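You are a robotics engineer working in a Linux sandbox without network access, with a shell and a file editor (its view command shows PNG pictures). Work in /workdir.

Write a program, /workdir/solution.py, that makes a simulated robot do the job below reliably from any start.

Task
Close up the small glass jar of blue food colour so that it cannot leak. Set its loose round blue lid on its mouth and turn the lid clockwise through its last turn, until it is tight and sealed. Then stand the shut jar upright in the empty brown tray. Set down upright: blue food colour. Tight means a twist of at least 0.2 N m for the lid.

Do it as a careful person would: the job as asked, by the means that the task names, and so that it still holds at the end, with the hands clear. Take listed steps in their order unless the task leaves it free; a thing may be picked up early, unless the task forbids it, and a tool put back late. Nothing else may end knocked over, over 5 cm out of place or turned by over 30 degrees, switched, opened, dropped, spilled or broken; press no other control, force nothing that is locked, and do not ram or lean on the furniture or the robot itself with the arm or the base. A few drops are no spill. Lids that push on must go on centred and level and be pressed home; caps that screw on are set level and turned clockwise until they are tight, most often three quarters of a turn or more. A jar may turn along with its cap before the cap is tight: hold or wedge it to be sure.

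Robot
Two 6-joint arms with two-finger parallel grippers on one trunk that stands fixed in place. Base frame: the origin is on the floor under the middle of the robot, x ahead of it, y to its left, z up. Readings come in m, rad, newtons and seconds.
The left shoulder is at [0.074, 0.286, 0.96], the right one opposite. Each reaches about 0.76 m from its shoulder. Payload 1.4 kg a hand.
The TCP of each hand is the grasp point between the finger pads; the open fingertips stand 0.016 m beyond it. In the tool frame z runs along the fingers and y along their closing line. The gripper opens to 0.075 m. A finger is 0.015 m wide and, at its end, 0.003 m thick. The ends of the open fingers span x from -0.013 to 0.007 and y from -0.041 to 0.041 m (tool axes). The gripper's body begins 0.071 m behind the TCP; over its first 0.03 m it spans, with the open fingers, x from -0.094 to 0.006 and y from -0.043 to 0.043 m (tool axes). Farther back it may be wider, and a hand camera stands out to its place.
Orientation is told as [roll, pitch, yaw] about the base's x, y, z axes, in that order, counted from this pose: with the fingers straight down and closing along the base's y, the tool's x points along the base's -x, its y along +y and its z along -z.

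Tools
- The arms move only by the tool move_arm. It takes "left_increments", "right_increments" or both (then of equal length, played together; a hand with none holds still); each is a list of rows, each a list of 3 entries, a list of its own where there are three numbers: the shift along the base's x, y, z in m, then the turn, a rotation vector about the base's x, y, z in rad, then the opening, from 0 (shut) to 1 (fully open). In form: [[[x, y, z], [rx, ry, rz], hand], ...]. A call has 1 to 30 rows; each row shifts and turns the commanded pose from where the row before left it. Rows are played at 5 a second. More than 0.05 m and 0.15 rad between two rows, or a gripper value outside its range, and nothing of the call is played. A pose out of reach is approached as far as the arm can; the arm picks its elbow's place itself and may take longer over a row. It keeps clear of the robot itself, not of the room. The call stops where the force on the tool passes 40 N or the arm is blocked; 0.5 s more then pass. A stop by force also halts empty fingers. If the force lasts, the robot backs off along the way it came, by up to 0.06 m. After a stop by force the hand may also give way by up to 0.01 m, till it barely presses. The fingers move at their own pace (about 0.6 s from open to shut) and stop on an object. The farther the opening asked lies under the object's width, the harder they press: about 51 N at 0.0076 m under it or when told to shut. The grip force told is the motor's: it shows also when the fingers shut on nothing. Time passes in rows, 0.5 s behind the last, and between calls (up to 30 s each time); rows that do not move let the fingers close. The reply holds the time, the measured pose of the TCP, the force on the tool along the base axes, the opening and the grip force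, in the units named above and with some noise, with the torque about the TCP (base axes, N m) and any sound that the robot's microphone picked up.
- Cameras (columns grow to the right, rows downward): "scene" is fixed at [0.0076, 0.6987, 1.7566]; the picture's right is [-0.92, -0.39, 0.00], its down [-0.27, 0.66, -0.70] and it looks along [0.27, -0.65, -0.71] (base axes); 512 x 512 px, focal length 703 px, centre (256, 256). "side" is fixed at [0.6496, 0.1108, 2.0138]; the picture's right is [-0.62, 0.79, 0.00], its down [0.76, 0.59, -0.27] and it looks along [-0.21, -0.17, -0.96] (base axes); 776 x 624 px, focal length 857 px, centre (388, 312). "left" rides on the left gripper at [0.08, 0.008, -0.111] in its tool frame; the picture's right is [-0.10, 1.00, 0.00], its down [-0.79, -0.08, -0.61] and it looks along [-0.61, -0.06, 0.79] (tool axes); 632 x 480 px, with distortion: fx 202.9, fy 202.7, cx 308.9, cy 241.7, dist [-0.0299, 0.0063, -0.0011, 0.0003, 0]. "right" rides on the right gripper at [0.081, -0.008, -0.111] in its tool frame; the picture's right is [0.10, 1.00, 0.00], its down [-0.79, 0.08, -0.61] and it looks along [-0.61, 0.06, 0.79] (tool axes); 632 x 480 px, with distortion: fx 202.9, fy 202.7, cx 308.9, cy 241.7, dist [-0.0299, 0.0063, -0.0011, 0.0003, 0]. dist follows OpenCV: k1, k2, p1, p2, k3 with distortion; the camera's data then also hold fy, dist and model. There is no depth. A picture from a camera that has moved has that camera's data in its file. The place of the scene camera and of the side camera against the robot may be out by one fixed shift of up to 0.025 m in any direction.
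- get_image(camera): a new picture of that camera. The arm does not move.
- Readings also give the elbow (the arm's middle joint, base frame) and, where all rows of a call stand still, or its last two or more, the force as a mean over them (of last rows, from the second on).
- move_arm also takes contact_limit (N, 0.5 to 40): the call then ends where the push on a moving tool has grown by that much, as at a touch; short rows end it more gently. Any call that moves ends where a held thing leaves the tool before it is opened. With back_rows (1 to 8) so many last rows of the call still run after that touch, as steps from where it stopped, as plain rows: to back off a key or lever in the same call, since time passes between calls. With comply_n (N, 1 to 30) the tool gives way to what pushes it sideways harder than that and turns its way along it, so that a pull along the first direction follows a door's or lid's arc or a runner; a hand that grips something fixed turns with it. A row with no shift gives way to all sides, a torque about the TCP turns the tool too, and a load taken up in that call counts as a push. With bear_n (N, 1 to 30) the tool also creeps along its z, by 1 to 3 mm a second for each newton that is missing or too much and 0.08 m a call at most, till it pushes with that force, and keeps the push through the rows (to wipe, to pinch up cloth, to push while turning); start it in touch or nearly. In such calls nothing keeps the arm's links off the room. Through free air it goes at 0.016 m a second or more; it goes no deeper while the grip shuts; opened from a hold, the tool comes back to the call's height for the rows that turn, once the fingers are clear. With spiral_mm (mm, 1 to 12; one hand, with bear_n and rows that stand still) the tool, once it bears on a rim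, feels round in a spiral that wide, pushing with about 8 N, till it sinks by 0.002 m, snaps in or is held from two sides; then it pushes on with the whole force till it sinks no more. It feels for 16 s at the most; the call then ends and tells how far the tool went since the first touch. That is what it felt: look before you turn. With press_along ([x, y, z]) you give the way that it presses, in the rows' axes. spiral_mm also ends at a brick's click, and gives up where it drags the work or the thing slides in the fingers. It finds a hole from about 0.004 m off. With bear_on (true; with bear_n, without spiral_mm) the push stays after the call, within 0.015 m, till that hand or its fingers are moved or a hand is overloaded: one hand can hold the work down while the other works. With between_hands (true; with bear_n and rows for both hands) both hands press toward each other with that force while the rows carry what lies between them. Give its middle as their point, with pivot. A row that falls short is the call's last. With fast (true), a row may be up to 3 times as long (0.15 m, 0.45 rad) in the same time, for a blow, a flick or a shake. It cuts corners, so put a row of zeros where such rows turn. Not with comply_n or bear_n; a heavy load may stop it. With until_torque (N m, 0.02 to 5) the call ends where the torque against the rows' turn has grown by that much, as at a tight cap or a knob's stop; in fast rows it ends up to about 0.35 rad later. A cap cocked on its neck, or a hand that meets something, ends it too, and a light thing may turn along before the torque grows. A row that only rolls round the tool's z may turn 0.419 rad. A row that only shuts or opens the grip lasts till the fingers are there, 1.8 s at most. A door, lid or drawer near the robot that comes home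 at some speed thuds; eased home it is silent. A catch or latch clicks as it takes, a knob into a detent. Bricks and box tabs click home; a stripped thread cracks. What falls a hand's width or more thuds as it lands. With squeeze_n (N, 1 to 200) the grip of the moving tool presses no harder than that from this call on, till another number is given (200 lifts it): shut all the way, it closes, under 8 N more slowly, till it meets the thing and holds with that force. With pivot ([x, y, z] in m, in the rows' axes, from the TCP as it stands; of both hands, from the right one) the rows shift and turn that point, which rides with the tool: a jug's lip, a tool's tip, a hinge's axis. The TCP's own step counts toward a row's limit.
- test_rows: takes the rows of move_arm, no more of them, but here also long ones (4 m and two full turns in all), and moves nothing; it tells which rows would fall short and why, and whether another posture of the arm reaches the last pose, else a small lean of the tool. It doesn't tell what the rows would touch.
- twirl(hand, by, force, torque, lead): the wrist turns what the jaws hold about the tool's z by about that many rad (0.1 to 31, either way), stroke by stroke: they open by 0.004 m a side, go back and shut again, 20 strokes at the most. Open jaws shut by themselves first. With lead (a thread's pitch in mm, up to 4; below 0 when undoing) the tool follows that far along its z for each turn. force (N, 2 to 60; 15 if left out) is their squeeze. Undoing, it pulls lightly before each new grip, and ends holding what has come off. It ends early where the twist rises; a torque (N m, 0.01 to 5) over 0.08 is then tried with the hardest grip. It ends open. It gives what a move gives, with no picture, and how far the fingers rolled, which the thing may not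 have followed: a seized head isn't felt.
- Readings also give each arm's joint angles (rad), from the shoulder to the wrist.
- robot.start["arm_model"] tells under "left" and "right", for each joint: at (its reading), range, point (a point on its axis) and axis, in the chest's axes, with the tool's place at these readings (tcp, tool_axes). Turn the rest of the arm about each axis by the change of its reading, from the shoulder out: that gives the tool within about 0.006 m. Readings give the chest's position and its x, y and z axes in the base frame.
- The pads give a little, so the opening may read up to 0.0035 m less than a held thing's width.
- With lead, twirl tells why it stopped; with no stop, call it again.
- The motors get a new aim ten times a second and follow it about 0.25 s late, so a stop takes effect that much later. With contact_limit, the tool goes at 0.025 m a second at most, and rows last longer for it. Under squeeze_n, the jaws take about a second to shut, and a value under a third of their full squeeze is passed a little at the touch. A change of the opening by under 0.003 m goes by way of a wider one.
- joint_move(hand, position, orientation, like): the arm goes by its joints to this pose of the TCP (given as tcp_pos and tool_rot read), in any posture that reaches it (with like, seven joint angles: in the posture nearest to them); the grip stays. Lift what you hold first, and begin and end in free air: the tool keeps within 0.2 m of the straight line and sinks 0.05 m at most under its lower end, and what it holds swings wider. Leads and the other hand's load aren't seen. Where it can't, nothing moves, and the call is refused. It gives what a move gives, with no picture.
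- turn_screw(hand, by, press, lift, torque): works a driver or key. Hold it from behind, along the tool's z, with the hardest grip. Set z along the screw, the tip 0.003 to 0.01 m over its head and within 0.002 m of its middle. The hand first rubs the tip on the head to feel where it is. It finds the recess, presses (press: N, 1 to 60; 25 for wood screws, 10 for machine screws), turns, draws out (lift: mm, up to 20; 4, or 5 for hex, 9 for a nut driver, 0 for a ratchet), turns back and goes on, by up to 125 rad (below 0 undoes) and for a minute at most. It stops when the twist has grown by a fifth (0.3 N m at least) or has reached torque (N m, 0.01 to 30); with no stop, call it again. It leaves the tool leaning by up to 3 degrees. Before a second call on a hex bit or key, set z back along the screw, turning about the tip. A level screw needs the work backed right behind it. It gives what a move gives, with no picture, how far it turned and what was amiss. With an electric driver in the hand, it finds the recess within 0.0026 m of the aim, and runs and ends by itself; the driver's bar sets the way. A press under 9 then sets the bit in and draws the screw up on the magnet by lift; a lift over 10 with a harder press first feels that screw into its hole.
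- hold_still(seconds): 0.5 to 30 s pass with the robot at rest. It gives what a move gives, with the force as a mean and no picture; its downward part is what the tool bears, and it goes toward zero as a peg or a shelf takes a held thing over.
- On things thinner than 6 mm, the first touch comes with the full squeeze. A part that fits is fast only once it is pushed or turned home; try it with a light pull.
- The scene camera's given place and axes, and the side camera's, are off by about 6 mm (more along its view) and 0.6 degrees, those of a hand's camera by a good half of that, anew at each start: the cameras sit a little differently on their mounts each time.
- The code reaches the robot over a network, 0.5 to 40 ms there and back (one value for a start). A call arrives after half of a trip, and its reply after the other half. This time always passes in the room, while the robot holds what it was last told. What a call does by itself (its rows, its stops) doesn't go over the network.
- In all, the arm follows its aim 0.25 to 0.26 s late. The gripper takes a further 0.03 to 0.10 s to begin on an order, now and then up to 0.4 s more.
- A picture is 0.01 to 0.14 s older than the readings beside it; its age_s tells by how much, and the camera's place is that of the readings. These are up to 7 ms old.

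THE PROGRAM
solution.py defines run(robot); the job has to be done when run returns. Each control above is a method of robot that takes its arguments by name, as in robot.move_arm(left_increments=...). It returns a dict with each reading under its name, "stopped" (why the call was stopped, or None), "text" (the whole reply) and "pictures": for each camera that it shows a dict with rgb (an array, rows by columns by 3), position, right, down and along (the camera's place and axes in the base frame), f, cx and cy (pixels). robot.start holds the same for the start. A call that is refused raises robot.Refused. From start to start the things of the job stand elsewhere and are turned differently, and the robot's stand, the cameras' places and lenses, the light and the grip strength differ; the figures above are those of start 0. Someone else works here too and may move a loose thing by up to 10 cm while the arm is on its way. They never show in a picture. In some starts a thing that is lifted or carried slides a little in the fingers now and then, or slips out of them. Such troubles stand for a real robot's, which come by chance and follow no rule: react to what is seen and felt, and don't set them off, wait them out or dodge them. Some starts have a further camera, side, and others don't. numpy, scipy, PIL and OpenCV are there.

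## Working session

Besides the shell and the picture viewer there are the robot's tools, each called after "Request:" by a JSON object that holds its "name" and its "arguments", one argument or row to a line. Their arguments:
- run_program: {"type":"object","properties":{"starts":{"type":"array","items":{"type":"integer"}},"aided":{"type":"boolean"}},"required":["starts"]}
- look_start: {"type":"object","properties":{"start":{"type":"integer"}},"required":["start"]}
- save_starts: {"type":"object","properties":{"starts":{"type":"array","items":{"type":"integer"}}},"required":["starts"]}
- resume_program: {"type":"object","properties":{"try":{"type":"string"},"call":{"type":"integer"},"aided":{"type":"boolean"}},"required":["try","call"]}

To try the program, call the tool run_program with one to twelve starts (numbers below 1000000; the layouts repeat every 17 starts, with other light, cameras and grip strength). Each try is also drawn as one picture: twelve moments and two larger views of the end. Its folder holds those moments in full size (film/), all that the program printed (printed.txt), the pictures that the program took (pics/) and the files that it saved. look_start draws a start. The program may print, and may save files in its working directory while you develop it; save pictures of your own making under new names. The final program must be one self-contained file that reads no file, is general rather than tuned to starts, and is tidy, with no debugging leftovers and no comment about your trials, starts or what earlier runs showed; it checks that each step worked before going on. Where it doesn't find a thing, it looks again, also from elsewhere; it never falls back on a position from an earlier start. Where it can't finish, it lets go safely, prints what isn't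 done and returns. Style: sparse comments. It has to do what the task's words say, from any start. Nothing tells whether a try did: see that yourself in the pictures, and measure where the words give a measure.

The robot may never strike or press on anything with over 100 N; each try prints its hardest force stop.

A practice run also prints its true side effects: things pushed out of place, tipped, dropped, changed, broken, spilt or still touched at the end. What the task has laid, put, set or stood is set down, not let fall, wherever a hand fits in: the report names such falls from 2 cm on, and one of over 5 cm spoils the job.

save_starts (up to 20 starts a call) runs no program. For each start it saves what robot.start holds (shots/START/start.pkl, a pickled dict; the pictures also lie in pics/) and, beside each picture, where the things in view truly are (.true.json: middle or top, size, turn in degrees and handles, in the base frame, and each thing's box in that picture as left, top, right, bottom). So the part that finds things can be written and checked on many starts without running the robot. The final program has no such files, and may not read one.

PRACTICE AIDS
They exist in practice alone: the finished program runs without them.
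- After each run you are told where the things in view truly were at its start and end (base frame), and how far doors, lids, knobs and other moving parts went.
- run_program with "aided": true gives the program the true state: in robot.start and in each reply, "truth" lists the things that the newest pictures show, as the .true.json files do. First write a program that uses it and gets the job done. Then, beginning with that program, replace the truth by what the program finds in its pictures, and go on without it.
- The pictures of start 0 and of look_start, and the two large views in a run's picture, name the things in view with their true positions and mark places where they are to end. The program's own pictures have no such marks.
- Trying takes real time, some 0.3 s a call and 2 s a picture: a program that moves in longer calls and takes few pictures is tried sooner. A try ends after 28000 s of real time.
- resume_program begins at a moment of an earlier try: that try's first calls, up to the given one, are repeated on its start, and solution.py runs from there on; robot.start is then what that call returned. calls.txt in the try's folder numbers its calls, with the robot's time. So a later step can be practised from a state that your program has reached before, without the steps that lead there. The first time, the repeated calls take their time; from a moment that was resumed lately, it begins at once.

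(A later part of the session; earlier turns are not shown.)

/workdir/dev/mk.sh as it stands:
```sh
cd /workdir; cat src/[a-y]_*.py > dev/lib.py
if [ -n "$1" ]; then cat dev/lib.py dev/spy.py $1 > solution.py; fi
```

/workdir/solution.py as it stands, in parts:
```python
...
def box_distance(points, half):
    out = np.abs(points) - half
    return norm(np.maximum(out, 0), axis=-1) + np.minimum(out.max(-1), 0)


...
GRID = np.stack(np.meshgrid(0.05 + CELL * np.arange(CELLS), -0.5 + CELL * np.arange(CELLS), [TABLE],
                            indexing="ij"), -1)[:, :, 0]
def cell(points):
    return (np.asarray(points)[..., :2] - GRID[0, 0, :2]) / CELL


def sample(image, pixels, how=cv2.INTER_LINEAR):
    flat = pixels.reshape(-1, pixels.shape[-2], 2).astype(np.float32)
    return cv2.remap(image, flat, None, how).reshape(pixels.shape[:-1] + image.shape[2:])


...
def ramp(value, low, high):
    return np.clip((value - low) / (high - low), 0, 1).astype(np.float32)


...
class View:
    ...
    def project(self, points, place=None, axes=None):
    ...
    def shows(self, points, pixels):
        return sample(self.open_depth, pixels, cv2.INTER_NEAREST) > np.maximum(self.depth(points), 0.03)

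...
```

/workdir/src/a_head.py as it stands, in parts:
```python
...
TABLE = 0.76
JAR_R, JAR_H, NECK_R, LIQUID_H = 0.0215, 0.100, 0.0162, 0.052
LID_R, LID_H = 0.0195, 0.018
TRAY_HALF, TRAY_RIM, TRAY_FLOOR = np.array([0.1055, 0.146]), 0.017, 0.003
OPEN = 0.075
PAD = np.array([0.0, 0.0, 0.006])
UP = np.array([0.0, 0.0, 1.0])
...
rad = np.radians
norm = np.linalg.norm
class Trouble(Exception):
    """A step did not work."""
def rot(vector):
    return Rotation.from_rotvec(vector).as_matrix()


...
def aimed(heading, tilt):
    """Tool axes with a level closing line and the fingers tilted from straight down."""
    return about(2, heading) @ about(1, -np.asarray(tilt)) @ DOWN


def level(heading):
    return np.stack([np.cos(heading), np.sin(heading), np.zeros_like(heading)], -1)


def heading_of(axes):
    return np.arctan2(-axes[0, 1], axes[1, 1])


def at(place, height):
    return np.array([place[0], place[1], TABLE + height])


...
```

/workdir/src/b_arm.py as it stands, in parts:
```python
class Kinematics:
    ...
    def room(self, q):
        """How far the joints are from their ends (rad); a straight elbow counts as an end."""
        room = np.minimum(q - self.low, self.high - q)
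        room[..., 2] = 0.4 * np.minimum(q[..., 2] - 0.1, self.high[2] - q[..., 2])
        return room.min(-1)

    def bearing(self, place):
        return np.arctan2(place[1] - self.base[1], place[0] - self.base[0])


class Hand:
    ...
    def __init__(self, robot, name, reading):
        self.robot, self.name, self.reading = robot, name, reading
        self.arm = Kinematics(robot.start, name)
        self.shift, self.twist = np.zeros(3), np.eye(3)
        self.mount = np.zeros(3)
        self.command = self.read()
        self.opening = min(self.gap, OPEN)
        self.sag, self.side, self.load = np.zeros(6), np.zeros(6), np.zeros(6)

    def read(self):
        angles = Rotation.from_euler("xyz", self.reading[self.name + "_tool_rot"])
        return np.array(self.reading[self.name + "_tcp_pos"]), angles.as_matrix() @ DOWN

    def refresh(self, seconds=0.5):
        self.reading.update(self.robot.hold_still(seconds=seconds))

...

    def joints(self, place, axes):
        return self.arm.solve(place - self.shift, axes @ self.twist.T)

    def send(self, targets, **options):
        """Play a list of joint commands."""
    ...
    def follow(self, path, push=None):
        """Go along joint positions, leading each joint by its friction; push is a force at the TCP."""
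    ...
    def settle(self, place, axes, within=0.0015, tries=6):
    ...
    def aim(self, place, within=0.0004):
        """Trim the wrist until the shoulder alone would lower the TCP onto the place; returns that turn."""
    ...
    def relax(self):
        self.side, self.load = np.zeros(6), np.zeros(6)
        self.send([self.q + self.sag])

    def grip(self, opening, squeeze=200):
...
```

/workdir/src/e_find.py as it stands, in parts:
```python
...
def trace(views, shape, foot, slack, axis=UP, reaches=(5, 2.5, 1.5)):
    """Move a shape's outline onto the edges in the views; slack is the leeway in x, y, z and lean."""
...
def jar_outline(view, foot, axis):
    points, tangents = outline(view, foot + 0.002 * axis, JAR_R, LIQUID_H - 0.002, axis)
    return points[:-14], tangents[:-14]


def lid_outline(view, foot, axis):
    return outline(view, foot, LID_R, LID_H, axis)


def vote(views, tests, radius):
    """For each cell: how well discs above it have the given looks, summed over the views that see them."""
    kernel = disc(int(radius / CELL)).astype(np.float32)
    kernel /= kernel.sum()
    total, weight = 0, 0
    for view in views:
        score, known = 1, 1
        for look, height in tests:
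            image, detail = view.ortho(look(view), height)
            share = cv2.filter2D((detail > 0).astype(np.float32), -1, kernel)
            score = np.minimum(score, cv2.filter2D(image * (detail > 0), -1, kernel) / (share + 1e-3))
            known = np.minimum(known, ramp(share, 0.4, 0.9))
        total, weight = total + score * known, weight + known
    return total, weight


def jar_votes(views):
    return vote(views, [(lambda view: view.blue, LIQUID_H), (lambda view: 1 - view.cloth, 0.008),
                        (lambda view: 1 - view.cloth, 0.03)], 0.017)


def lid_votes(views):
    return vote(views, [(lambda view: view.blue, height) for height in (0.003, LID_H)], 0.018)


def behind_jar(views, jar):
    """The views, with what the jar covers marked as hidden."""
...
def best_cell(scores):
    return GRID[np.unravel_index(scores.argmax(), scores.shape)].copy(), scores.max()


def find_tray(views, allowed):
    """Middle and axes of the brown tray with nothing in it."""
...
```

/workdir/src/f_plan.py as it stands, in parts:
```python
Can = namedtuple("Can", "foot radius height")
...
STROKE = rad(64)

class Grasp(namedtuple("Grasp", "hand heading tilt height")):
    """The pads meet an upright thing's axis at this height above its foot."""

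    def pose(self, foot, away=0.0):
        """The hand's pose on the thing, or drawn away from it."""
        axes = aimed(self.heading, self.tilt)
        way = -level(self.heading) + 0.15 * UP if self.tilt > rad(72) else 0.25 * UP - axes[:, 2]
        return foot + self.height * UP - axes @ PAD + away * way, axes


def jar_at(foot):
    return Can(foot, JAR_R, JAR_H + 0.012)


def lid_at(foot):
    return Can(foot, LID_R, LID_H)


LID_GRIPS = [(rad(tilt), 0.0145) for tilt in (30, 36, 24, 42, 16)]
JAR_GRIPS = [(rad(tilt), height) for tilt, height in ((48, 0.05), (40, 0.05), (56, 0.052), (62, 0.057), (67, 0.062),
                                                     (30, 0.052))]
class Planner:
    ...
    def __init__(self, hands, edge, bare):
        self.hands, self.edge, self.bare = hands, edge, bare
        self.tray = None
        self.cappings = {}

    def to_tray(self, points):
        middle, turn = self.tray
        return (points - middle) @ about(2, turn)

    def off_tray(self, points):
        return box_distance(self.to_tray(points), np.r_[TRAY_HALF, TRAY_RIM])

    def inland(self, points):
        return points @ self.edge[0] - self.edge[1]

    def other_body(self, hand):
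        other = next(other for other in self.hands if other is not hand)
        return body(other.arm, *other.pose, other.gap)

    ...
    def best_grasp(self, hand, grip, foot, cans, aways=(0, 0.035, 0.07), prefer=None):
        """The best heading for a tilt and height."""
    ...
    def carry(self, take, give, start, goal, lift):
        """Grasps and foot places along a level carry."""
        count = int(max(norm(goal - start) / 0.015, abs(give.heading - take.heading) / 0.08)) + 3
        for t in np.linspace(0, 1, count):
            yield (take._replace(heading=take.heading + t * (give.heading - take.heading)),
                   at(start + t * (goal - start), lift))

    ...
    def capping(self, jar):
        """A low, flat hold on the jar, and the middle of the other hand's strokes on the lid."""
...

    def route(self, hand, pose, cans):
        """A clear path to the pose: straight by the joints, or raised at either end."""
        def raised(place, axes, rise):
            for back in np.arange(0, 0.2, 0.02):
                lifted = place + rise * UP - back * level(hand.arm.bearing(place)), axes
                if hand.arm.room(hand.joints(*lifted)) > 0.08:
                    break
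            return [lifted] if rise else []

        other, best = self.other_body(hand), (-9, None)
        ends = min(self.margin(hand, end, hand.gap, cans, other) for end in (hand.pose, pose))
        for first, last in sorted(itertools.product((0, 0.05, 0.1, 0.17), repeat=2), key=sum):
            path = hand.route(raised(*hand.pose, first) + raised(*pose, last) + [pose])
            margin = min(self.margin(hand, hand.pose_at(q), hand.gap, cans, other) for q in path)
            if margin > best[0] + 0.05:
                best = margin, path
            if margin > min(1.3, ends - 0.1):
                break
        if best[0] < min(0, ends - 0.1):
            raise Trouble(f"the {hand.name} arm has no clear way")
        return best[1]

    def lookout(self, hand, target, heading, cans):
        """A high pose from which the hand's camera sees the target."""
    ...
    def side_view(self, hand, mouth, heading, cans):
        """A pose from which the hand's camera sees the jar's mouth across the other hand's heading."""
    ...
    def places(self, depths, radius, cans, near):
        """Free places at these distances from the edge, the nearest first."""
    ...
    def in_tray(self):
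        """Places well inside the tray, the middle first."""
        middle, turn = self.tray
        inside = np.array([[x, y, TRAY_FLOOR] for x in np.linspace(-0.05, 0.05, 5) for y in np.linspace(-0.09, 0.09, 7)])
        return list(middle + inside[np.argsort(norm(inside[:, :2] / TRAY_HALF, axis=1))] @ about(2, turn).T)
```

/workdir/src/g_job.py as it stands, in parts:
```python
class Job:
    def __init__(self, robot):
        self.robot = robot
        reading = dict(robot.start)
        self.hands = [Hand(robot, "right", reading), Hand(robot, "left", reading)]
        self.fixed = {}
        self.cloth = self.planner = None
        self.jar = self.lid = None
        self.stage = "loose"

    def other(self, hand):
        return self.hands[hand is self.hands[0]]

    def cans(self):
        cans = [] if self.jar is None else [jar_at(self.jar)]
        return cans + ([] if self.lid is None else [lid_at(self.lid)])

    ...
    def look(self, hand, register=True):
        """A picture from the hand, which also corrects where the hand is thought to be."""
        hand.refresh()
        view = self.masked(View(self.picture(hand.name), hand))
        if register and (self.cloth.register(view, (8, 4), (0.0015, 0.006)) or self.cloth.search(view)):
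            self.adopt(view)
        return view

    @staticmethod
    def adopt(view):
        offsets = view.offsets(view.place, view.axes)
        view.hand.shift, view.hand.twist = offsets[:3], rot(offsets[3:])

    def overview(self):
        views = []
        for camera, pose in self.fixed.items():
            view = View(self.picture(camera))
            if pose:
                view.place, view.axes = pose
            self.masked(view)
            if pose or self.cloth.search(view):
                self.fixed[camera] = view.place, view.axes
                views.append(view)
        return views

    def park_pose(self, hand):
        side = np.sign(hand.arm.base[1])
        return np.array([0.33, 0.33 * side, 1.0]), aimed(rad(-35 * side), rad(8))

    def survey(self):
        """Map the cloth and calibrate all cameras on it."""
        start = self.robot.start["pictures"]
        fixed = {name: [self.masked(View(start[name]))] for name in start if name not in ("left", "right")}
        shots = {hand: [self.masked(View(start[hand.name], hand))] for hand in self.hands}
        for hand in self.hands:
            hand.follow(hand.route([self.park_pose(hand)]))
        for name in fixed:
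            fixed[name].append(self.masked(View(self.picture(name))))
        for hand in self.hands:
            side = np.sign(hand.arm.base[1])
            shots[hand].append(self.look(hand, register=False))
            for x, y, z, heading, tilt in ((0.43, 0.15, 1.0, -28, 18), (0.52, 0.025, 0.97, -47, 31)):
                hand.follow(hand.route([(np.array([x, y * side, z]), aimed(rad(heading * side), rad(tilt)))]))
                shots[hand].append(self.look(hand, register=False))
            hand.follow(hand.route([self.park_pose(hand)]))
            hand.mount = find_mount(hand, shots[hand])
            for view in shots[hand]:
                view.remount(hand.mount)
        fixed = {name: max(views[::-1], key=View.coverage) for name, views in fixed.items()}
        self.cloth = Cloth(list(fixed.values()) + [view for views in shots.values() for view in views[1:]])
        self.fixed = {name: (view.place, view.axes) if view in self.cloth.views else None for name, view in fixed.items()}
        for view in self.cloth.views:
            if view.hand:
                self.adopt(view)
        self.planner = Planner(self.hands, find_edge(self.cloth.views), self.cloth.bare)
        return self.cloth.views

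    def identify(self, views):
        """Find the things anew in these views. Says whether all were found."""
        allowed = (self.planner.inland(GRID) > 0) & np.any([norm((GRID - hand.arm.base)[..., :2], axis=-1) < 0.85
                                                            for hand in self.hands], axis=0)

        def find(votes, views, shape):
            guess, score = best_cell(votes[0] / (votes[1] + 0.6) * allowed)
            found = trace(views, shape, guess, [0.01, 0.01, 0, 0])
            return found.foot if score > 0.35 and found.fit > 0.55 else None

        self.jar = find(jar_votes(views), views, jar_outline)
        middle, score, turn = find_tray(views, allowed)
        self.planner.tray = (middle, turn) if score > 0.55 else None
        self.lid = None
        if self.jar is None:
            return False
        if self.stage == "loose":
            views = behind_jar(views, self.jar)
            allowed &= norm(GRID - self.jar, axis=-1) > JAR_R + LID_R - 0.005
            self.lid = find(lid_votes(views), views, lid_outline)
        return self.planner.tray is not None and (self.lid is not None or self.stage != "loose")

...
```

View /workdir/start0/pics/000_scene.png

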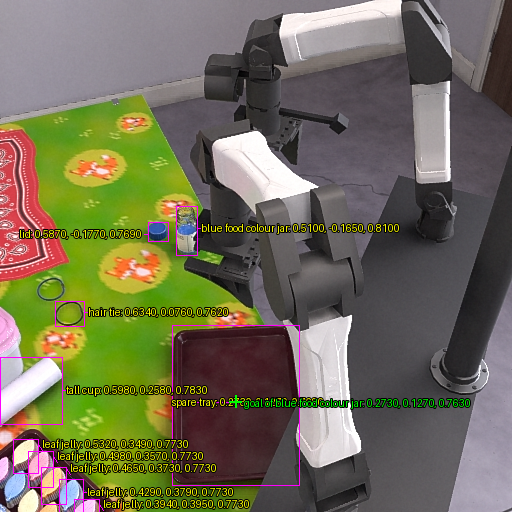

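```bash
cd /workdir; cp -r src src_015; python3 - <<'E'
import re
p='src/g_job.py'; s=open(p).read()
head=s[:s.index("    def identify(self, views):")]
head=head.replace('''class Job:
''','''Held = namedtuple("Held", "name grasp foot axis")
SHAPES = {"jar": jar_outline, "lid": lid_outline}
WIDTHS = {"jar": 2 * JAR_R, "lid": 2 * LID_R}


class Job:
''').replace('''        self.stage = "loose"
''','''        self.capped = self.tight = False
        self.turned = 0.0
''')
open(p,'w').write(head+'''    def scan(self, hand):
        """Pictures of the table from above its middle."""
        side = np.sign(hand.arm.base[1])
        self.park(self.other(hand))
        views = []
        for x, y, z, heading, tilt in LOOKOUTS:
            self.travel(hand, (np.array([x, y * side, z]), aimed(rad(heading * side), rad(tilt))))
            views.append(self.look(hand))
        self.park(hand)
        return views

    def lid_on_jar(self, views):
        """The lid's outline at the jar's mouth, or None if it isn't there."""
        found = max((trace(views, lid_outline, self.jar + rise * UP, [0.003, 0.003, 0.004, 0.1])
                     for rise in (SEATED, SEATED + 0.006, JAR_H)), key=lambda found: found.fit)
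        self.note('lid_on', t=found, blue=blueness(views, found))
        return found if found.fit > 0.55 and blueness(views, found) > 0.5 else None

    def identify(self, views):
        """Find the things anew in these views. Says whether all were found."""
        allowed = (self.planner.inland(GRID) > 0) & np.any([norm((GRID - hand.arm.base)[..., :2], axis=-1) < 0.85
                                                            for hand in self.hands], axis=0)

        def find(votes, views, shape):
            guess, score = best_cell(votes[0] / (votes[1] + 0.6) * allowed)
            found = trace(views, shape, self.planner.ground(guess), [0.01, 0.01, 0, 0])
            self.note('find', t=found, score=float(score))
            return found.foot if score > 0.35 and found.fit > 0.55 else None

        middle, score, turn = find_tray(views, allowed)
        self.note('tray', middle=middle, score=float(score))
        if score < 0.55:
            return False
        self.planner.tray = middle, turn
        self.jar, self.lid = find(jar_votes(views), views, jar_outline), None
        if self.jar is None or any(hand.held for hand in self.hands):
            return self.jar is not None
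        on_jar = self.lid_on_jar(views)
        if on_jar:
            self.capped = on_jar.foot[2] < self.jar[2] + SEATED + 0.005
            self.lid = None if self.capped else on_jar.foot
            return True
        views = behind_jar(views, self.jar)
        allowed &= norm(GRID - self.jar, axis=-1) > JAR_R + LID_R - 0.005
        self.lid = find(lid_votes(views), views, lid_outline)
        if self.lid is not None:
            self.capped, self.tight, self.turned = False, False, 0.0
        return self.lid is not None

    def locate(self):
        """Find the things, looking from elsewhere if need be."""
        views = [self.look(hand) for hand in self.hands] + self.overview()
        for hand in self.hands:
            if self.identify(views):
                return
            views = [view for view in views if view.hand] + self.scan(hand) + self.overview()
        if not self.identify(views):
            raise Trouble("the jar, its lid or the tray is not to be seen")

    def confirm(self, views, name):
        """Check that the jar or the lid is where it was, and refine its place."""
        foot = getattr(self, name)
        if name == "lid" and foot[2] > self.jar[2] + LIQUID_H:
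            return
        if name == "lid":
            views = behind_jar(views, self.jar)
        total, weight = (jar_votes if name == "jar" else lid_votes)(views)
        i, j = cell(foot).round().astype(int)
        near = np.s_[max(i - 3, 0):i + 4, max(j - 3, 0):j + 4]
        if weight[i, j] < 0.5:
            return
        found = trace(views, SHAPES[name], foot, [0.002, 0.002, 0, 0])
        score = (total[near] / (weight[near] + 0.01)).max()
        self.note('confirm ' + name, t=found, score=float(score), n=len(views))
        if score < 0.4 or found.fit < 0.45:
            raise Trouble(f"the {name} is not where it was")
        setattr(self, name, found.foot)

    def check(self, hand, wide=True):
        views = [self.look(hand)] + (self.overview() if wide else [])
        self.confirm(views, "jar")
        if self.lid is not None:
            self.confirm(views, "lid")
        return views

    def sight(self, hand, views):
        """Measure how the held thing lies in the fingers."""
        held, (place, axes) = hand.held, hand.pose
        shape = capped_outline if held.name == "jar" and self.capped else SHAPES[held.name]
        found = trace(views, shape, place + axes @ held.foot, [0.004, 0.004, 0.004, 0.1], axes @ held.axis)
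        self.note('sight', t=found, was=place + axes @ held.foot, views=views)
        if found.fit > 0.5:
            hand.held = held._replace(foot=(found.foot - place) @ axes, axis=found.axis @ axes)
        return found

    # Moving

    def travel(self, hand, pose, cans=None):
        hand.follow(self.planner.route(hand, pose, self.cans() if cans is None else cans))

    def park(self, hand):
        if norm(hand.pose[0] - self.park_pose(hand)[0]) > 0.03:
            self.travel(hand, self.park_pose(hand))

    def take(self, grasp, name, squeeze):
        hand = grasp.hand
        self.park(self.other(hand))
        hand.grip(OPEN)
        self.travel(hand, self.planner.lookout(hand, getattr(self, name), grasp.heading, self.cans()))
        self.check(hand)
        self.travel(hand, grasp.pose(getattr(self, name), 0.06))
        self.check(hand, wide=False)
        foot = getattr(self, name)
        hand.line(*grasp.pose(foot, 0.012), speed=0.08)
        hand.line(*grasp.pose(foot), speed=0.03)
        hand.settle(*grasp.pose(foot))
        self.close_on(grasp, name, foot, squeeze)

    def close_on(self, grasp, name, foot, squeeze):
        hand = grasp.hand
        hand.relax()
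        if abs(hand.grip(0, squeeze) - WIDTHS[name] + 0.0015) > 0.004:
            raise Trouble(f"the {hand.name} hand missed the {name}")
        place, axes = hand.pose
        hand.held = Held(name, grasp, (foot - place) @ axes * [1, 0, 1], UP @ axes)
        self.note('took ' + name, gap=hand.gap * 1e3, foot=hand.carried())

    def release(self, hand):
        """Open the hand gently and draw it back."""
        hand.relax()
        hand.grip(min(hand.gap + 0.008, OPEN), 15)
        hand.held = None
        hand.grip(OPEN)
        hand.line(*self.planner.drawn_back(hand), speed=0.08)

    def upright(self, hand, grasp):
        """Tool axes near the grasp's that keep the held thing upright."""
        axes = aimed(grasp.heading, grasp.tilt)
        lean = np.cross(axes @ hand.held.axis, UP)
        return rot(lean * ramp(norm(lean), rad(3), rad(7))) @ axes

    def set_down(self, grasp, goal):
        hand, name = grasp.hand, grasp.hand.held.name
        axes = self.upright(hand, grasp)
        place = goal - axes @ hand.held.foot
        hand.line(place + 0.006 * UP, axes, speed=0.04)
        hand.settle(place + 0.005 * UP, axes, 0.002, 4)
        hand.line(place - 0.002 * UP, axes, speed=0.015, push=-1.5 * UP)
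        self.note('down', foot=hand.carried(), goal=goal)
        setattr(self, name, self.planner.ground(hand.carried()))
        self.release(hand)

    def shift_thing(self, move, name):
        """Carry the jar or the lid low over the table to its goal."""
        hand = move.take.hand
        self.note('shift ' + name, m=move)
        self.take(move.take, name, 30)
        start = getattr(self, name)
        hand.line(*move.take.pose(at(start, move.lift)), speed=0.04)
        self.sight(hand, [self.look(hand)])
        hand.follow([hand.joints(*grasp.pose(foot))
                     for grasp, foot in self.planner.carry(move.take, move.give, start, move.goal, move.lift)])
        self.sight(hand, [self.look(hand)] + self.overview())
        self.set_down(move.give, move.goal)
        self.check(hand)

    # The steps

    def make_room(self):
        """Move the jar, or else the lid, to where the lid can be set on."""
        planner, jar, lid = self.planner, self.jar, self.lid
        moves = [("jar", planner.move(jar_at(jar), JAR_GRIPS, planner.places(NEAR_EDGE, JAR_R, [lid_at(lid)], jar), [lid_at(lid)],
                                      worth=lambda goal: min(planner.capping(goal).margin, planner.seating(goal, lid).margin)))]
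        if moves[0][1].margin < 0.3:
            moves.append(("jar", planner.move(jar_at(jar), JAR_GRIPS, planner.places(INLAND, JAR_R, [lid_at(lid)], jar),
                                              [lid_at(lid)], worth=lambda goal: planner.seating(goal, lid).margin)))
            moves.append(("lid", planner.move(lid_at(lid), LID_GRIPS, planner.places(INLAND, 0.06, [jar_at(jar)], lid),
                                              [jar_at(jar)], worth=lambda goal: planner.seating(jar, goal).margin)))
        return max(moves, key=lambda item: item[1].margin)

    def fetch_lid(self):
        seating = self.planner.seating(self.jar, self.lid)
        self.note('seating', m=seating)
        if seating.margin < 0.4:
            name, move = self.make_room()
            if move.margin > seating.margin:
                return self.shift_thing(move, name)
        if not seating.take:
            raise Trouble("neither hand can bring the lid to the jar")
        self.take(seating.take, "lid", 40)
        seating.take.hand.line(*seating.take.pose(self.lid, 0.04), speed=0.08)
        self.lid = None

    def seat(self, hand):
        """Set the held lid on the jar's mouth so that it slips over the neck."""
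        watcher = self.other(hand)
        margin, give = self.planner.best_grasp(hand, hand.held.grasp[2:], self.jar + JAR_H * UP, [], (0, 0.06))
        if margin < 0.05:
            return self.lay_aside(hand)
        self.travel(hand, give.pose(self.jar + (JAR_H + 0.04) * UP), [Can(self.jar, JAR_R + 0.015, JAR_H + 0.022)])
        self.check(hand)
        self.travel(watcher, self.planner.side_view(watcher, self.jar + JAR_H * UP, give.heading, self.cans()))
        for attempt in range(8):
            axes = self.upright(hand, give)
            place = self.jar + JAR_H * UP - axes @ hand.held.foot
            hand.line(place + 0.008 * UP, axes, speed=0.04)
            hand.settle(place + 0.007 * UP, axes, 0.002, 4)
            hand.relax()
            views = [self.look(hand), self.look(watcher)]
            self.confirm(views, "jar")
            self.sight(hand, views)
            mouth = self.jar + JAR_H * UP
            turn = hand.aim(mouth - hand.pose[1] @ hand.held.foot)
            q = hand.q + hand.sag
            q[1] += turn + 0.7 * hand.PLAY[1]
            for _ in range(6):
                hand.send([q])
                self.note('probe', depth=(hand.carried() - mouth) * 1e3)
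                q[1] += rad(0.35)
                if hand.carried()[2] < mouth[2] - 0.0045:
                    self.release(hand)
                    self.capped = True
                    views = self.check(hand, wide=False) + [self.look(watcher)]
                    found = self.lid_on_jar(views)
                    if not found or found.foot[2] > self.jar[2] + SEATED + 0.005:
                        raise Trouble("the lid does not sit on the jar")
                    return self.park(watcher)
        raise Trouble("the lid does not slip over the neck")

    def lay_aside(self, hand):
        """Put the held lid on a free place."""
        for place in self.planner.places(INLAND, 0.04, self.cans(), hand.pose[0]):
            margin, give = self.planner.best_grasp(hand, hand.held.grasp[2:], place, self.cans())
            if margin > 0.4:
                self.travel(hand, give.pose(place + 0.03 * UP))
                self.sight(hand, [self.look(hand)])
                return self.set_down(give, place)
        raise Trouble("there is no free place for the lid")

    def stroke(self, grasp, lid, holder):
        """Turn the gripped lid clockwise; returns the twist that both hands bear at the end."""
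        hand, push = grasp.hand, -(8 if self.turned < rad(100) else 4) * UP
        hand.follow([hand.joints(*grasp.pose(lid))] * 2, push)
        begun, angle, twist = self.turned + heading_of(hand.pose[1]), 0.0, 0.3 * (self.turned > rad(230))
        while angle < STROKE - 0.01 and twist < TIGHT:
            step = min(rad(8 if twist < 0.17 else 4 if twist < 0.4 else 1.5), STROKE - angle)
            angle += step
            hand.follow([hand.joints(*grasp._replace(heading=grasp.heading - angle + part * step).pose(lid))
                         for part in (0.5, 0)], push)
            twist = (hand.reading[hand.name + "_ft_torque"][2] - hand.reading[holder.name + "_ft_torque"][2]) / 2
            self.turned = begun - heading_of(hand.pose[1])
            if twist > 0.17 or angle > STROKE - 0.01:
                self.note('turn', turned=np.degrees(self.turned), twist=twist, T=hand.reading[hand.name + "_ft_torque"][2])
        return twist

    def tighten(self):
        """Hold the jar with one hand and turn the lid tight with the other."""
        for hand in self.hands[::-1]:
            self.park(hand)
        plan = self.planner.capping(self.jar)
        self.note('capping', c=plan)
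        if plan.margin < 0.4:
            move = self.planner.move(jar_at(self.jar), JAR_GRIPS, self.planner.places(NEAR_EDGE, JAR_R, [], self.jar), [],
                                     worth=lambda goal: self.planner.capping(goal).margin)
            if move.margin > 0 and self.planner.capping(move.goal).margin > plan.margin + 0.15:
                return self.shift_thing(move, "jar")
        if not plan.hold:
            raise Trouble("there is no place where both hands reach the jar")
        holder, hand = plan.hold.hand, plan.turn.hand
        self.take(plan.hold, "jar", 60)
        self.jar = at(holder.carried(), 0)
        grasp = plan.turn._replace(heading=plan.turn.heading + STROKE / 2)
        self.travel(hand, grasp.pose(self.jar + SEATED * UP, 0.05))
        found = self.lid_on_jar([self.look(hand)])
        if not found:
            raise Trouble("the lid is not on the jar")
        lid, twist = at(found.foot, SEATED), 0
        hand.line(*grasp.pose(lid), speed=0.05)
        for _ in range(9):
            hand.settle(*grasp.pose(lid))
            self.close_on(grasp, "lid", lid, 50)
            twist = self.stroke(grasp, lid, holder)
            if twist >= TIGHT:
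                break
            hand.relax()
            hand.grip(0.056)
            hand.held = None
            hand.follow([hand.joints(*grasp._replace(heading=heading).pose(lid))
                         for heading in np.linspace(heading_of(hand.pose[1]), grasp.heading, 10)])
        self.tight = twist >= TIGHT and self.turned > rad(200)
        self.release(hand)
        self.park(hand)
        self.jar = at(holder.carried(), 0)
        self.release(holder)
        self.check(holder)
        if not self.tight:
            raise Trouble("the lid did not come tight in its last turn")

    def stand_in_tray(self):
        for hand in self.hands[::-1]:
            self.park(hand)
        move = self.planner.move(jar_at(self.jar), JAR_GRIPS, self.planner.in_tray(), [], (0.03,))
        if not move.take:
            raise Trouble("neither hand can bring the jar to the tray")
        self.shift_thing(move, "jar")
        self.park(move.take.hand)
        self.locate()

    def done(self):
        return self.tight and self.planner.off_tray(self.jar - 1 * UP * 0) < 0 and self.planner.inside(self.jar) > JAR_R + 0.015

    def advance(self):
        carrier = next((hand for hand in self.hands if hand.held), None)
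        if carrier:
            self.seat(carrier)
        elif not self.capped:
            self.fetch_lid()
        elif not self.tight:
            self.tighten()
        else:
            self.stand_in_tray()

    def let_go(self):
        """Bring the hands clear. Only a lid that is carried freely stays in the hand."""
        for hand in sorted(self.hands, key=lambda hand: -hand.pose[0][2]):
            hand.refresh()
            if hand.held and hand.gap < WIDTHS[hand.held.name] - 0.008:
                hand.held = None
            if hand.held and hand.held.name == "jar" and hand.held.grasp.tilt < rad(72):
                self.set_down(hand.held.grasp._replace(heading=heading_of(hand.pose[1])), self.planner.ground(hand.carried()))
            elif hand.held and hand.held.name == "lid" and not self.capped:
                pass
            elif hand.gap < OPEN - 0.004:
                self.release(hand)
            hand.line(*self.planner.raised(hand, *hand.pose, max(TABLE + 0.17 - hand.pose[0][2], 0)))

    def work(self):
        found = self.identify(self.survey())
        if found:
            self.planner.vacate(self.cans())
        for _ in range(24):
            try:
                if not found:
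                    self.let_go()
                    self.locate()
                    found = True
                if self.done():
                    return
                self.advance()
            except Trouble as trouble:
                print(f"Looking again, as {trouble}.")
                found = False
                self.troubles += 1
                if self.troubles > 4:
                    raise
        raise Trouble("too many attempts")

    troubles = 0

    def note(self, *args, **more):
        pass


''')
s=open(p).read()
s=s.replace("in ((0.43, 0.15, 1.0, -28, 18), (0.52, 0.025, 0.97, -47, 31)):","in LOOKOUTS:")
s=s.replace('''WIDTHS = {''','''LOOKOUTS = (0.43, 0.15, 1.0, -28, 18), (0.52, 0.025, 0.97, -47, 31)
NEAR_EDGE, INLAND = (0.06, 0.08), (0.07, 0.11, 0.15, 0.19)
TIGHT = 0.6
WIDTHS = {''')
s=s.replace("self.tight and self.planner.off_tray(self.jar - 1 * UP * 0) < 0 and self.planner","self.tight and self.planner")
open(p,'w').write(s)

p='src/f_plan.py'; s=open(p).read()
s=s.replace('''    def inland(self, points):''','''    def inside(self, place):
        """How far inside the tray's rim a place is."""
        return -box_distance(self.to_tray(place)[:2], TRAY_HALF)

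    def ground(self, place):
        return at(place, TRAY_FLOOR if self.tray is not None and self.inside(place) > 0 else 0)

    def vacate(self, cans):
        for can in cans:
            self.bare[norm(GRID - can.foot, axis=-1) < 2.5 * can.radius] = 1

    def inland(self, points):''')
a=s.index('    def route(self, hand, pose, cans):'); b=s.index("        other, best = self.other_body(hand), (-9, None)\n        ends")
s=s[:a]+'''    @staticmethod
    def raised(hand, place, axes, rise):
        """The pose lifted, and drawn in as far as the arm's reach needs."""
        for back in np.arange(0, 0.2, 0.02):
            lifted = place + rise * UP - back * level(hand.arm.bearing(place)), axes
            if rise == 0 or hand.arm.room(hand.joints(*lifted)) > 0.08:
                break
        return lifted

    @staticmethod
    def drawn_back(hand):
        place, axes = hand.pose
        for away in (0.07, 0.055, 0.04, 0.02, 0):
            pose = place + away * way_out(axes), axes
            if hand.arm.room(hand.joints(*pose)) > 0:
                break
        return pose

    def route(self, hand, pose, cans):
        """A clear path to the pose: straight by the joints, or raised at either end."""
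'''+s[b:]
s=s.replace("path = hand.route(raised(*hand.pose, first) + raised(*pose, last) + [pose])",
 "path = hand.route([self.raised(hand, *end, rise) for end, rise in ((hand.pose, first), (pose, last)) if rise] + [pose])")
s=s.replace('''        way = -level(self.heading) + 0.15 * UP if self.tilt > rad(72) else 0.25 * UP - axes[:, 2]
        return foot + self.height * UP - axes @ PAD + away * way, axes
''','''        return foot + self.height * UP - axes @ PAD + away * way_out(axes), axes
''').replace('''class Grasp(''','''def way_out(axes):
    """The direction in which a hand leaves what it held."""
    return 0.15 * UP - level(heading_of(axes)) if axes[2, 2] > -np.cos(rad(71)) else 0.25 * UP - axes[:, 2]


class Grasp(''')
s=s.replace("        self.cappings = {}\n","")
open(p,'w').write(s)

p='src/e_find.py'; s=open(p).read()
s=s.replace('''def vote(views''','''def capped_outline(view, foot, axis):
    return tuple(map(np.vstack, zip(jar_outline(view, foot, axis), lid_outline(view, foot + SEATED * axis, axis))))


def blueness(views, lid):
    """How much of what would be the lid's top is blue, in the view that shows least."""
    ring = lid.foot + LID_H * lid.axis + 0.7 * LID_R * level(np.linspace(0, 2 * np.pi, 24))
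    shares = []
    for view in views:
        pixels = view.project(ring)
        shown = view.shows(ring, pixels)
        if shown.mean() > 0.5:
            shares.append(sample(view.blue, pixels[None])[0, shown].mean())
    return float(min(shares, default=0))


def vote(views''')
open(p,'w').write(s)

p='src/a_head.py'; s=open(p).read()
s=s.replace("LID_R, LID_H = 0.0195, 0.018","LID_R, LID_H, SEATED = 0.0195, 0.018, 0.0875")
open(p,'w').write(s)
p='src/b_arm.py'; s=open(p).read()
s=s.replace("        self.mount = np.zeros(3)\n","        self.mount, self.held = np.zeros(3), None\n")
s=s.replace('''    def joints(self, place, axes):''','''    def carried(self):
        """Where the held thing's foot is."""
        place, axes = self.pose
        return place + axes @ self.held.foot

    def joints(self, place, axes):''')
open(p,'w').write(s)
E
cat > dev/spy.py <<'E'
import pickle,time,traceback
np.set_printoptions(suppress=True,precision=1,linewidth=200)
class Spy:
    def __init__(s,r): s.r=r; s.start=r.start; s.Refused=r.Refused; s.T={}; s.t=0; s.n=0; s.calls=[]; s.see(r.start)
    def see(s,x):
        for t in x.get('truth',[]): s.T[{'blue food colour jar':'jar','spare tray':'tray'}.get(t['name'],t['name'])]=t
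        s.t=x.get('time_s',s.t)
    def __getattr__(s,n):
        def f(**k):
            x=getattr(s.r,n)(**k); s.see(x); s.n+=1
            s.calls.append((s.n,n,{a:b for a,b in x.items() if a not in('pictures','text','truth','arm_model')},{a:s.T.get(a) for a in('jar','lid','tray')}))
            if x.get('stopped'): print('   STOP',s.n,x['stopped'],'|',s.tell())
            for line in x['text'].split('\n'):
                if any(w in line.lower() for w in('sound','heard','thud','click','crack')): print('   SOUND',s.n,line[:150])
            return x
        return f
    def tell(s):
        return ' '.join('%s %s y%d t%d'%(n[0].upper(),(np.array(s.T[n]['centre'])*1e3).round().astype(int),s.T[n]['yaw'],s.T[n]['tilt']) for n in('jar','lid') if n in s.T)
def fmt(v):
    if isinstance(v,Trace): return '%s ax%s f%.2f'%(v.foot*1e3,np.degrees(v.axis[:2]),v.fit)
    if isinstance(v,Grasp): return '%s%+.0f/%.0f'%(v.hand.name[0],np.degrees(v.heading),np.degrees(v.tilt))
    if isinstance(v,(Move,Capping)): return '('+' '.join(fmt(x) for x in v)+')'
    if isinstance(v,float): return '%.2f'%v
    if isinstance(v,np.ndarray) and np.abs(v).max()<1 and np.abs(v).max()>0.7: return str((v*1e3).round())
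    return str(v)
LOG=[]; TXT=[]
def slim(v):
    w=copy.copy(v); w.hand=v.hand and v.hand.name
    for k in('colour','pattern','blue','cloth','brown','patches'): delattr(w,k)
    w.open_depth=w.open_depth.astype('f2'); return w
def note(self,tag,views=None,**k):
    line=' '.join(['%.0f #%d'%(self.robot.t,self.robot.n),tag,*['%s=%s'%(a,fmt(b)) for a,b in k.items()],'|',self.robot.tell()])
    TXT.append(line)
    if views: LOG.append((self.robot.n,tag,[vars(slim(v)) for v in views],{a:tuple(b) if isinstance(b,Trace) else None for a,b in k.items()},dict(self.robot.T)))
Job.note=note
_print=print
def print(*a,**k):
    TXT.append('>> '+' '.join(map(str,a))); _print(*a,**k)
def dump(spy):
    open('notes.txt','w').write('\n'.join(TXT)+'\n'); pickle.dump(LOG,open('log.pkl','wb')); pickle.dump(spy.calls,open('calls.pkl','wb'))
E
cat > dev/r3.py <<'E'
def run(robot):
    spy=Spy(robot); j=Job(spy)
    try:
        j.work(); print('DONE',spy.t,spy.n,'turned %.0f'%np.degrees(j.turned),spy.tell())
    except Exception as e:
        print('FAILED',repr(e),traceback.format_exc()[-600:] if not isinstance(e,Trouble) else '')
    dump(spy)
E
echo 'cat /workdir/runs/$1*/notes.txt | cut -c1-${2:-200}' > dev/n.sh
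sh dev/mk.sh dev/r3.py; python3 -m pyflakes solution.py 2>/dev/null || python3 -c "import solution"
```

```text
(no output)
```

Request:
{"name": "run_program", "arguments": {
  "starts": [9,0],
  "aided": true
}}

```text
start 9: the program ran to its end; ended at 324 s after 279 calls; force stops 0; side effects: none; picture: runs/016_start9/film.png
truly, at the start (base frame, m): blue food colour jar middle [0.448, -0.031, 0.81], turned 155.0 degrees; rack tray top [0.2, 0.227, 0.763], turned 40.0 degrees; spare tray middle [0.2, 0.227, 0.768], turned 40.0 degrees; lid middle [0.552, -0.141, 0.769], turned -45.0 degrees; leaf jelly middle [0.394, 0.414, 0.773]; leaf jelly middle [0.359, 0.43, 0.773]; tall cup middle [0.563, 0.293, 0.783], turned 156.0 degrees; leaf jelly middle [0.43, 0.408, 0.773]; leaf jelly middle [0.463, 0.393, 0.773]; leaf jelly middle [0.497, 0.384, 0.773]; hair tie middle [0.599, 0.111, 0.762]; leaf jelly middle [0.404, 0.456, 0.773]; dessert fork middle [0.228, 0.465, 0.767], turned -43.0 degrees; leaf jelly middle [0.439, 0.451, 0.773]; leaf jelly middle [0.475, 0.433, 0.773]; leaf jelly middle [0.375, 0.478, 0.773]
truly, at the end (base frame, m): blue food colour jar middle [0.241, 0.224, 0.813], turned -120.0 degrees; rack tray top [0.2, 0.227, 0.763], turned 40.0 degrees; lid middle [0.241, 0.224, 0.857], turned 147.0 degrees; leaf jelly middle [0.359, 0.43, 0.773]; leaf jelly middle [0.394, 0.414, 0.773]; leaf jelly middle [0.43, 0.408, 0.773]; leaf jelly middle [0.404, 0.456, 0.773]; leaf jelly middle [0.463, 0.393, 0.773]; leaf jelly middle [0.375, 0.478, 0.773]; leaf jelly middle [0.439, 0.451, 0.773]; dessert fork middle [0.228, 0.465, 0.767], turned -43.0 degrees; leaf jelly middle [0.497, 0.384, 0.773]; spare tray middle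 [0.2, 0.227, 0.768], turned 40.0 degrees; leaf jelly middle [0.475, 0.433, 0.773]; fork tray middle [0.227, 0.482, 0.768], turned -44.0 degrees; blossom jelly middle [0.397, 0.523, 0.771]
DONE 323.4 279 turned 270 J [241 224 813] y-120 t0 L [241 224 857] y147 t0

start 0: the program ran to its end; ended at 166 s after 151 calls; force stops 0; side effects: none; picture: runs/016_start0/film.png
truly, at the start (base frame, m): blue food colour jar middle [0.51, -0.165, 0.81], turned -102.0 degrees; rack tray top [0.273, 0.127, 0.763], turned -153.0 degrees; spare tray middle [0.273, 0.127, 0.768], turned -153.0 degrees; lid middle [0.587, -0.177, 0.769], turned -45.0 degrees; leaf jelly middle [0.429, 0.379, 0.773]; hair tie middle [0.634, 0.076, 0.762]; leaf jelly middle [0.394, 0.395, 0.773]; leaf jelly middle [0.465, 0.373, 0.773]; tall cup middle [0.598, 0.258, 0.783], turned 156.0 degrees; leaf jelly middle [0.498, 0.357, 0.773]; dessert fork middle [0.263, 0.43, 0.767], turned -43.0 degrees; leaf jelly middle [0.532, 0.349, 0.773]
truly, at the end (base frame, m): blue food colour jar middle [0.51, -0.166, 0.81], turned -102.0 degrees; rack tray top [0.273, 0.127, 0.763], turned -153.0 degrees; lid middle [0.51, -0.166, 0.857], turned 7.0 degrees; hair tie crimp middle [0.684, 0.022, 0.762], turned -45.0 degrees; hair tie middle [0.634, 0.076, 0.762]; hair tie middle [0.7, 0.038, 0.762]; spare tray middle [0.273, 0.127, 0.768], turned -153.0 degrees
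Looking again, as the lid is not on the jar.
Looking again, as the left arm has no clear way.
Looking again, as the left arm has no clear way.
Looking again, as the left arm has no clear way.
Looking again, as the left arm has no clear way.
FAILED Trouble('the left arm has no clear way')
```

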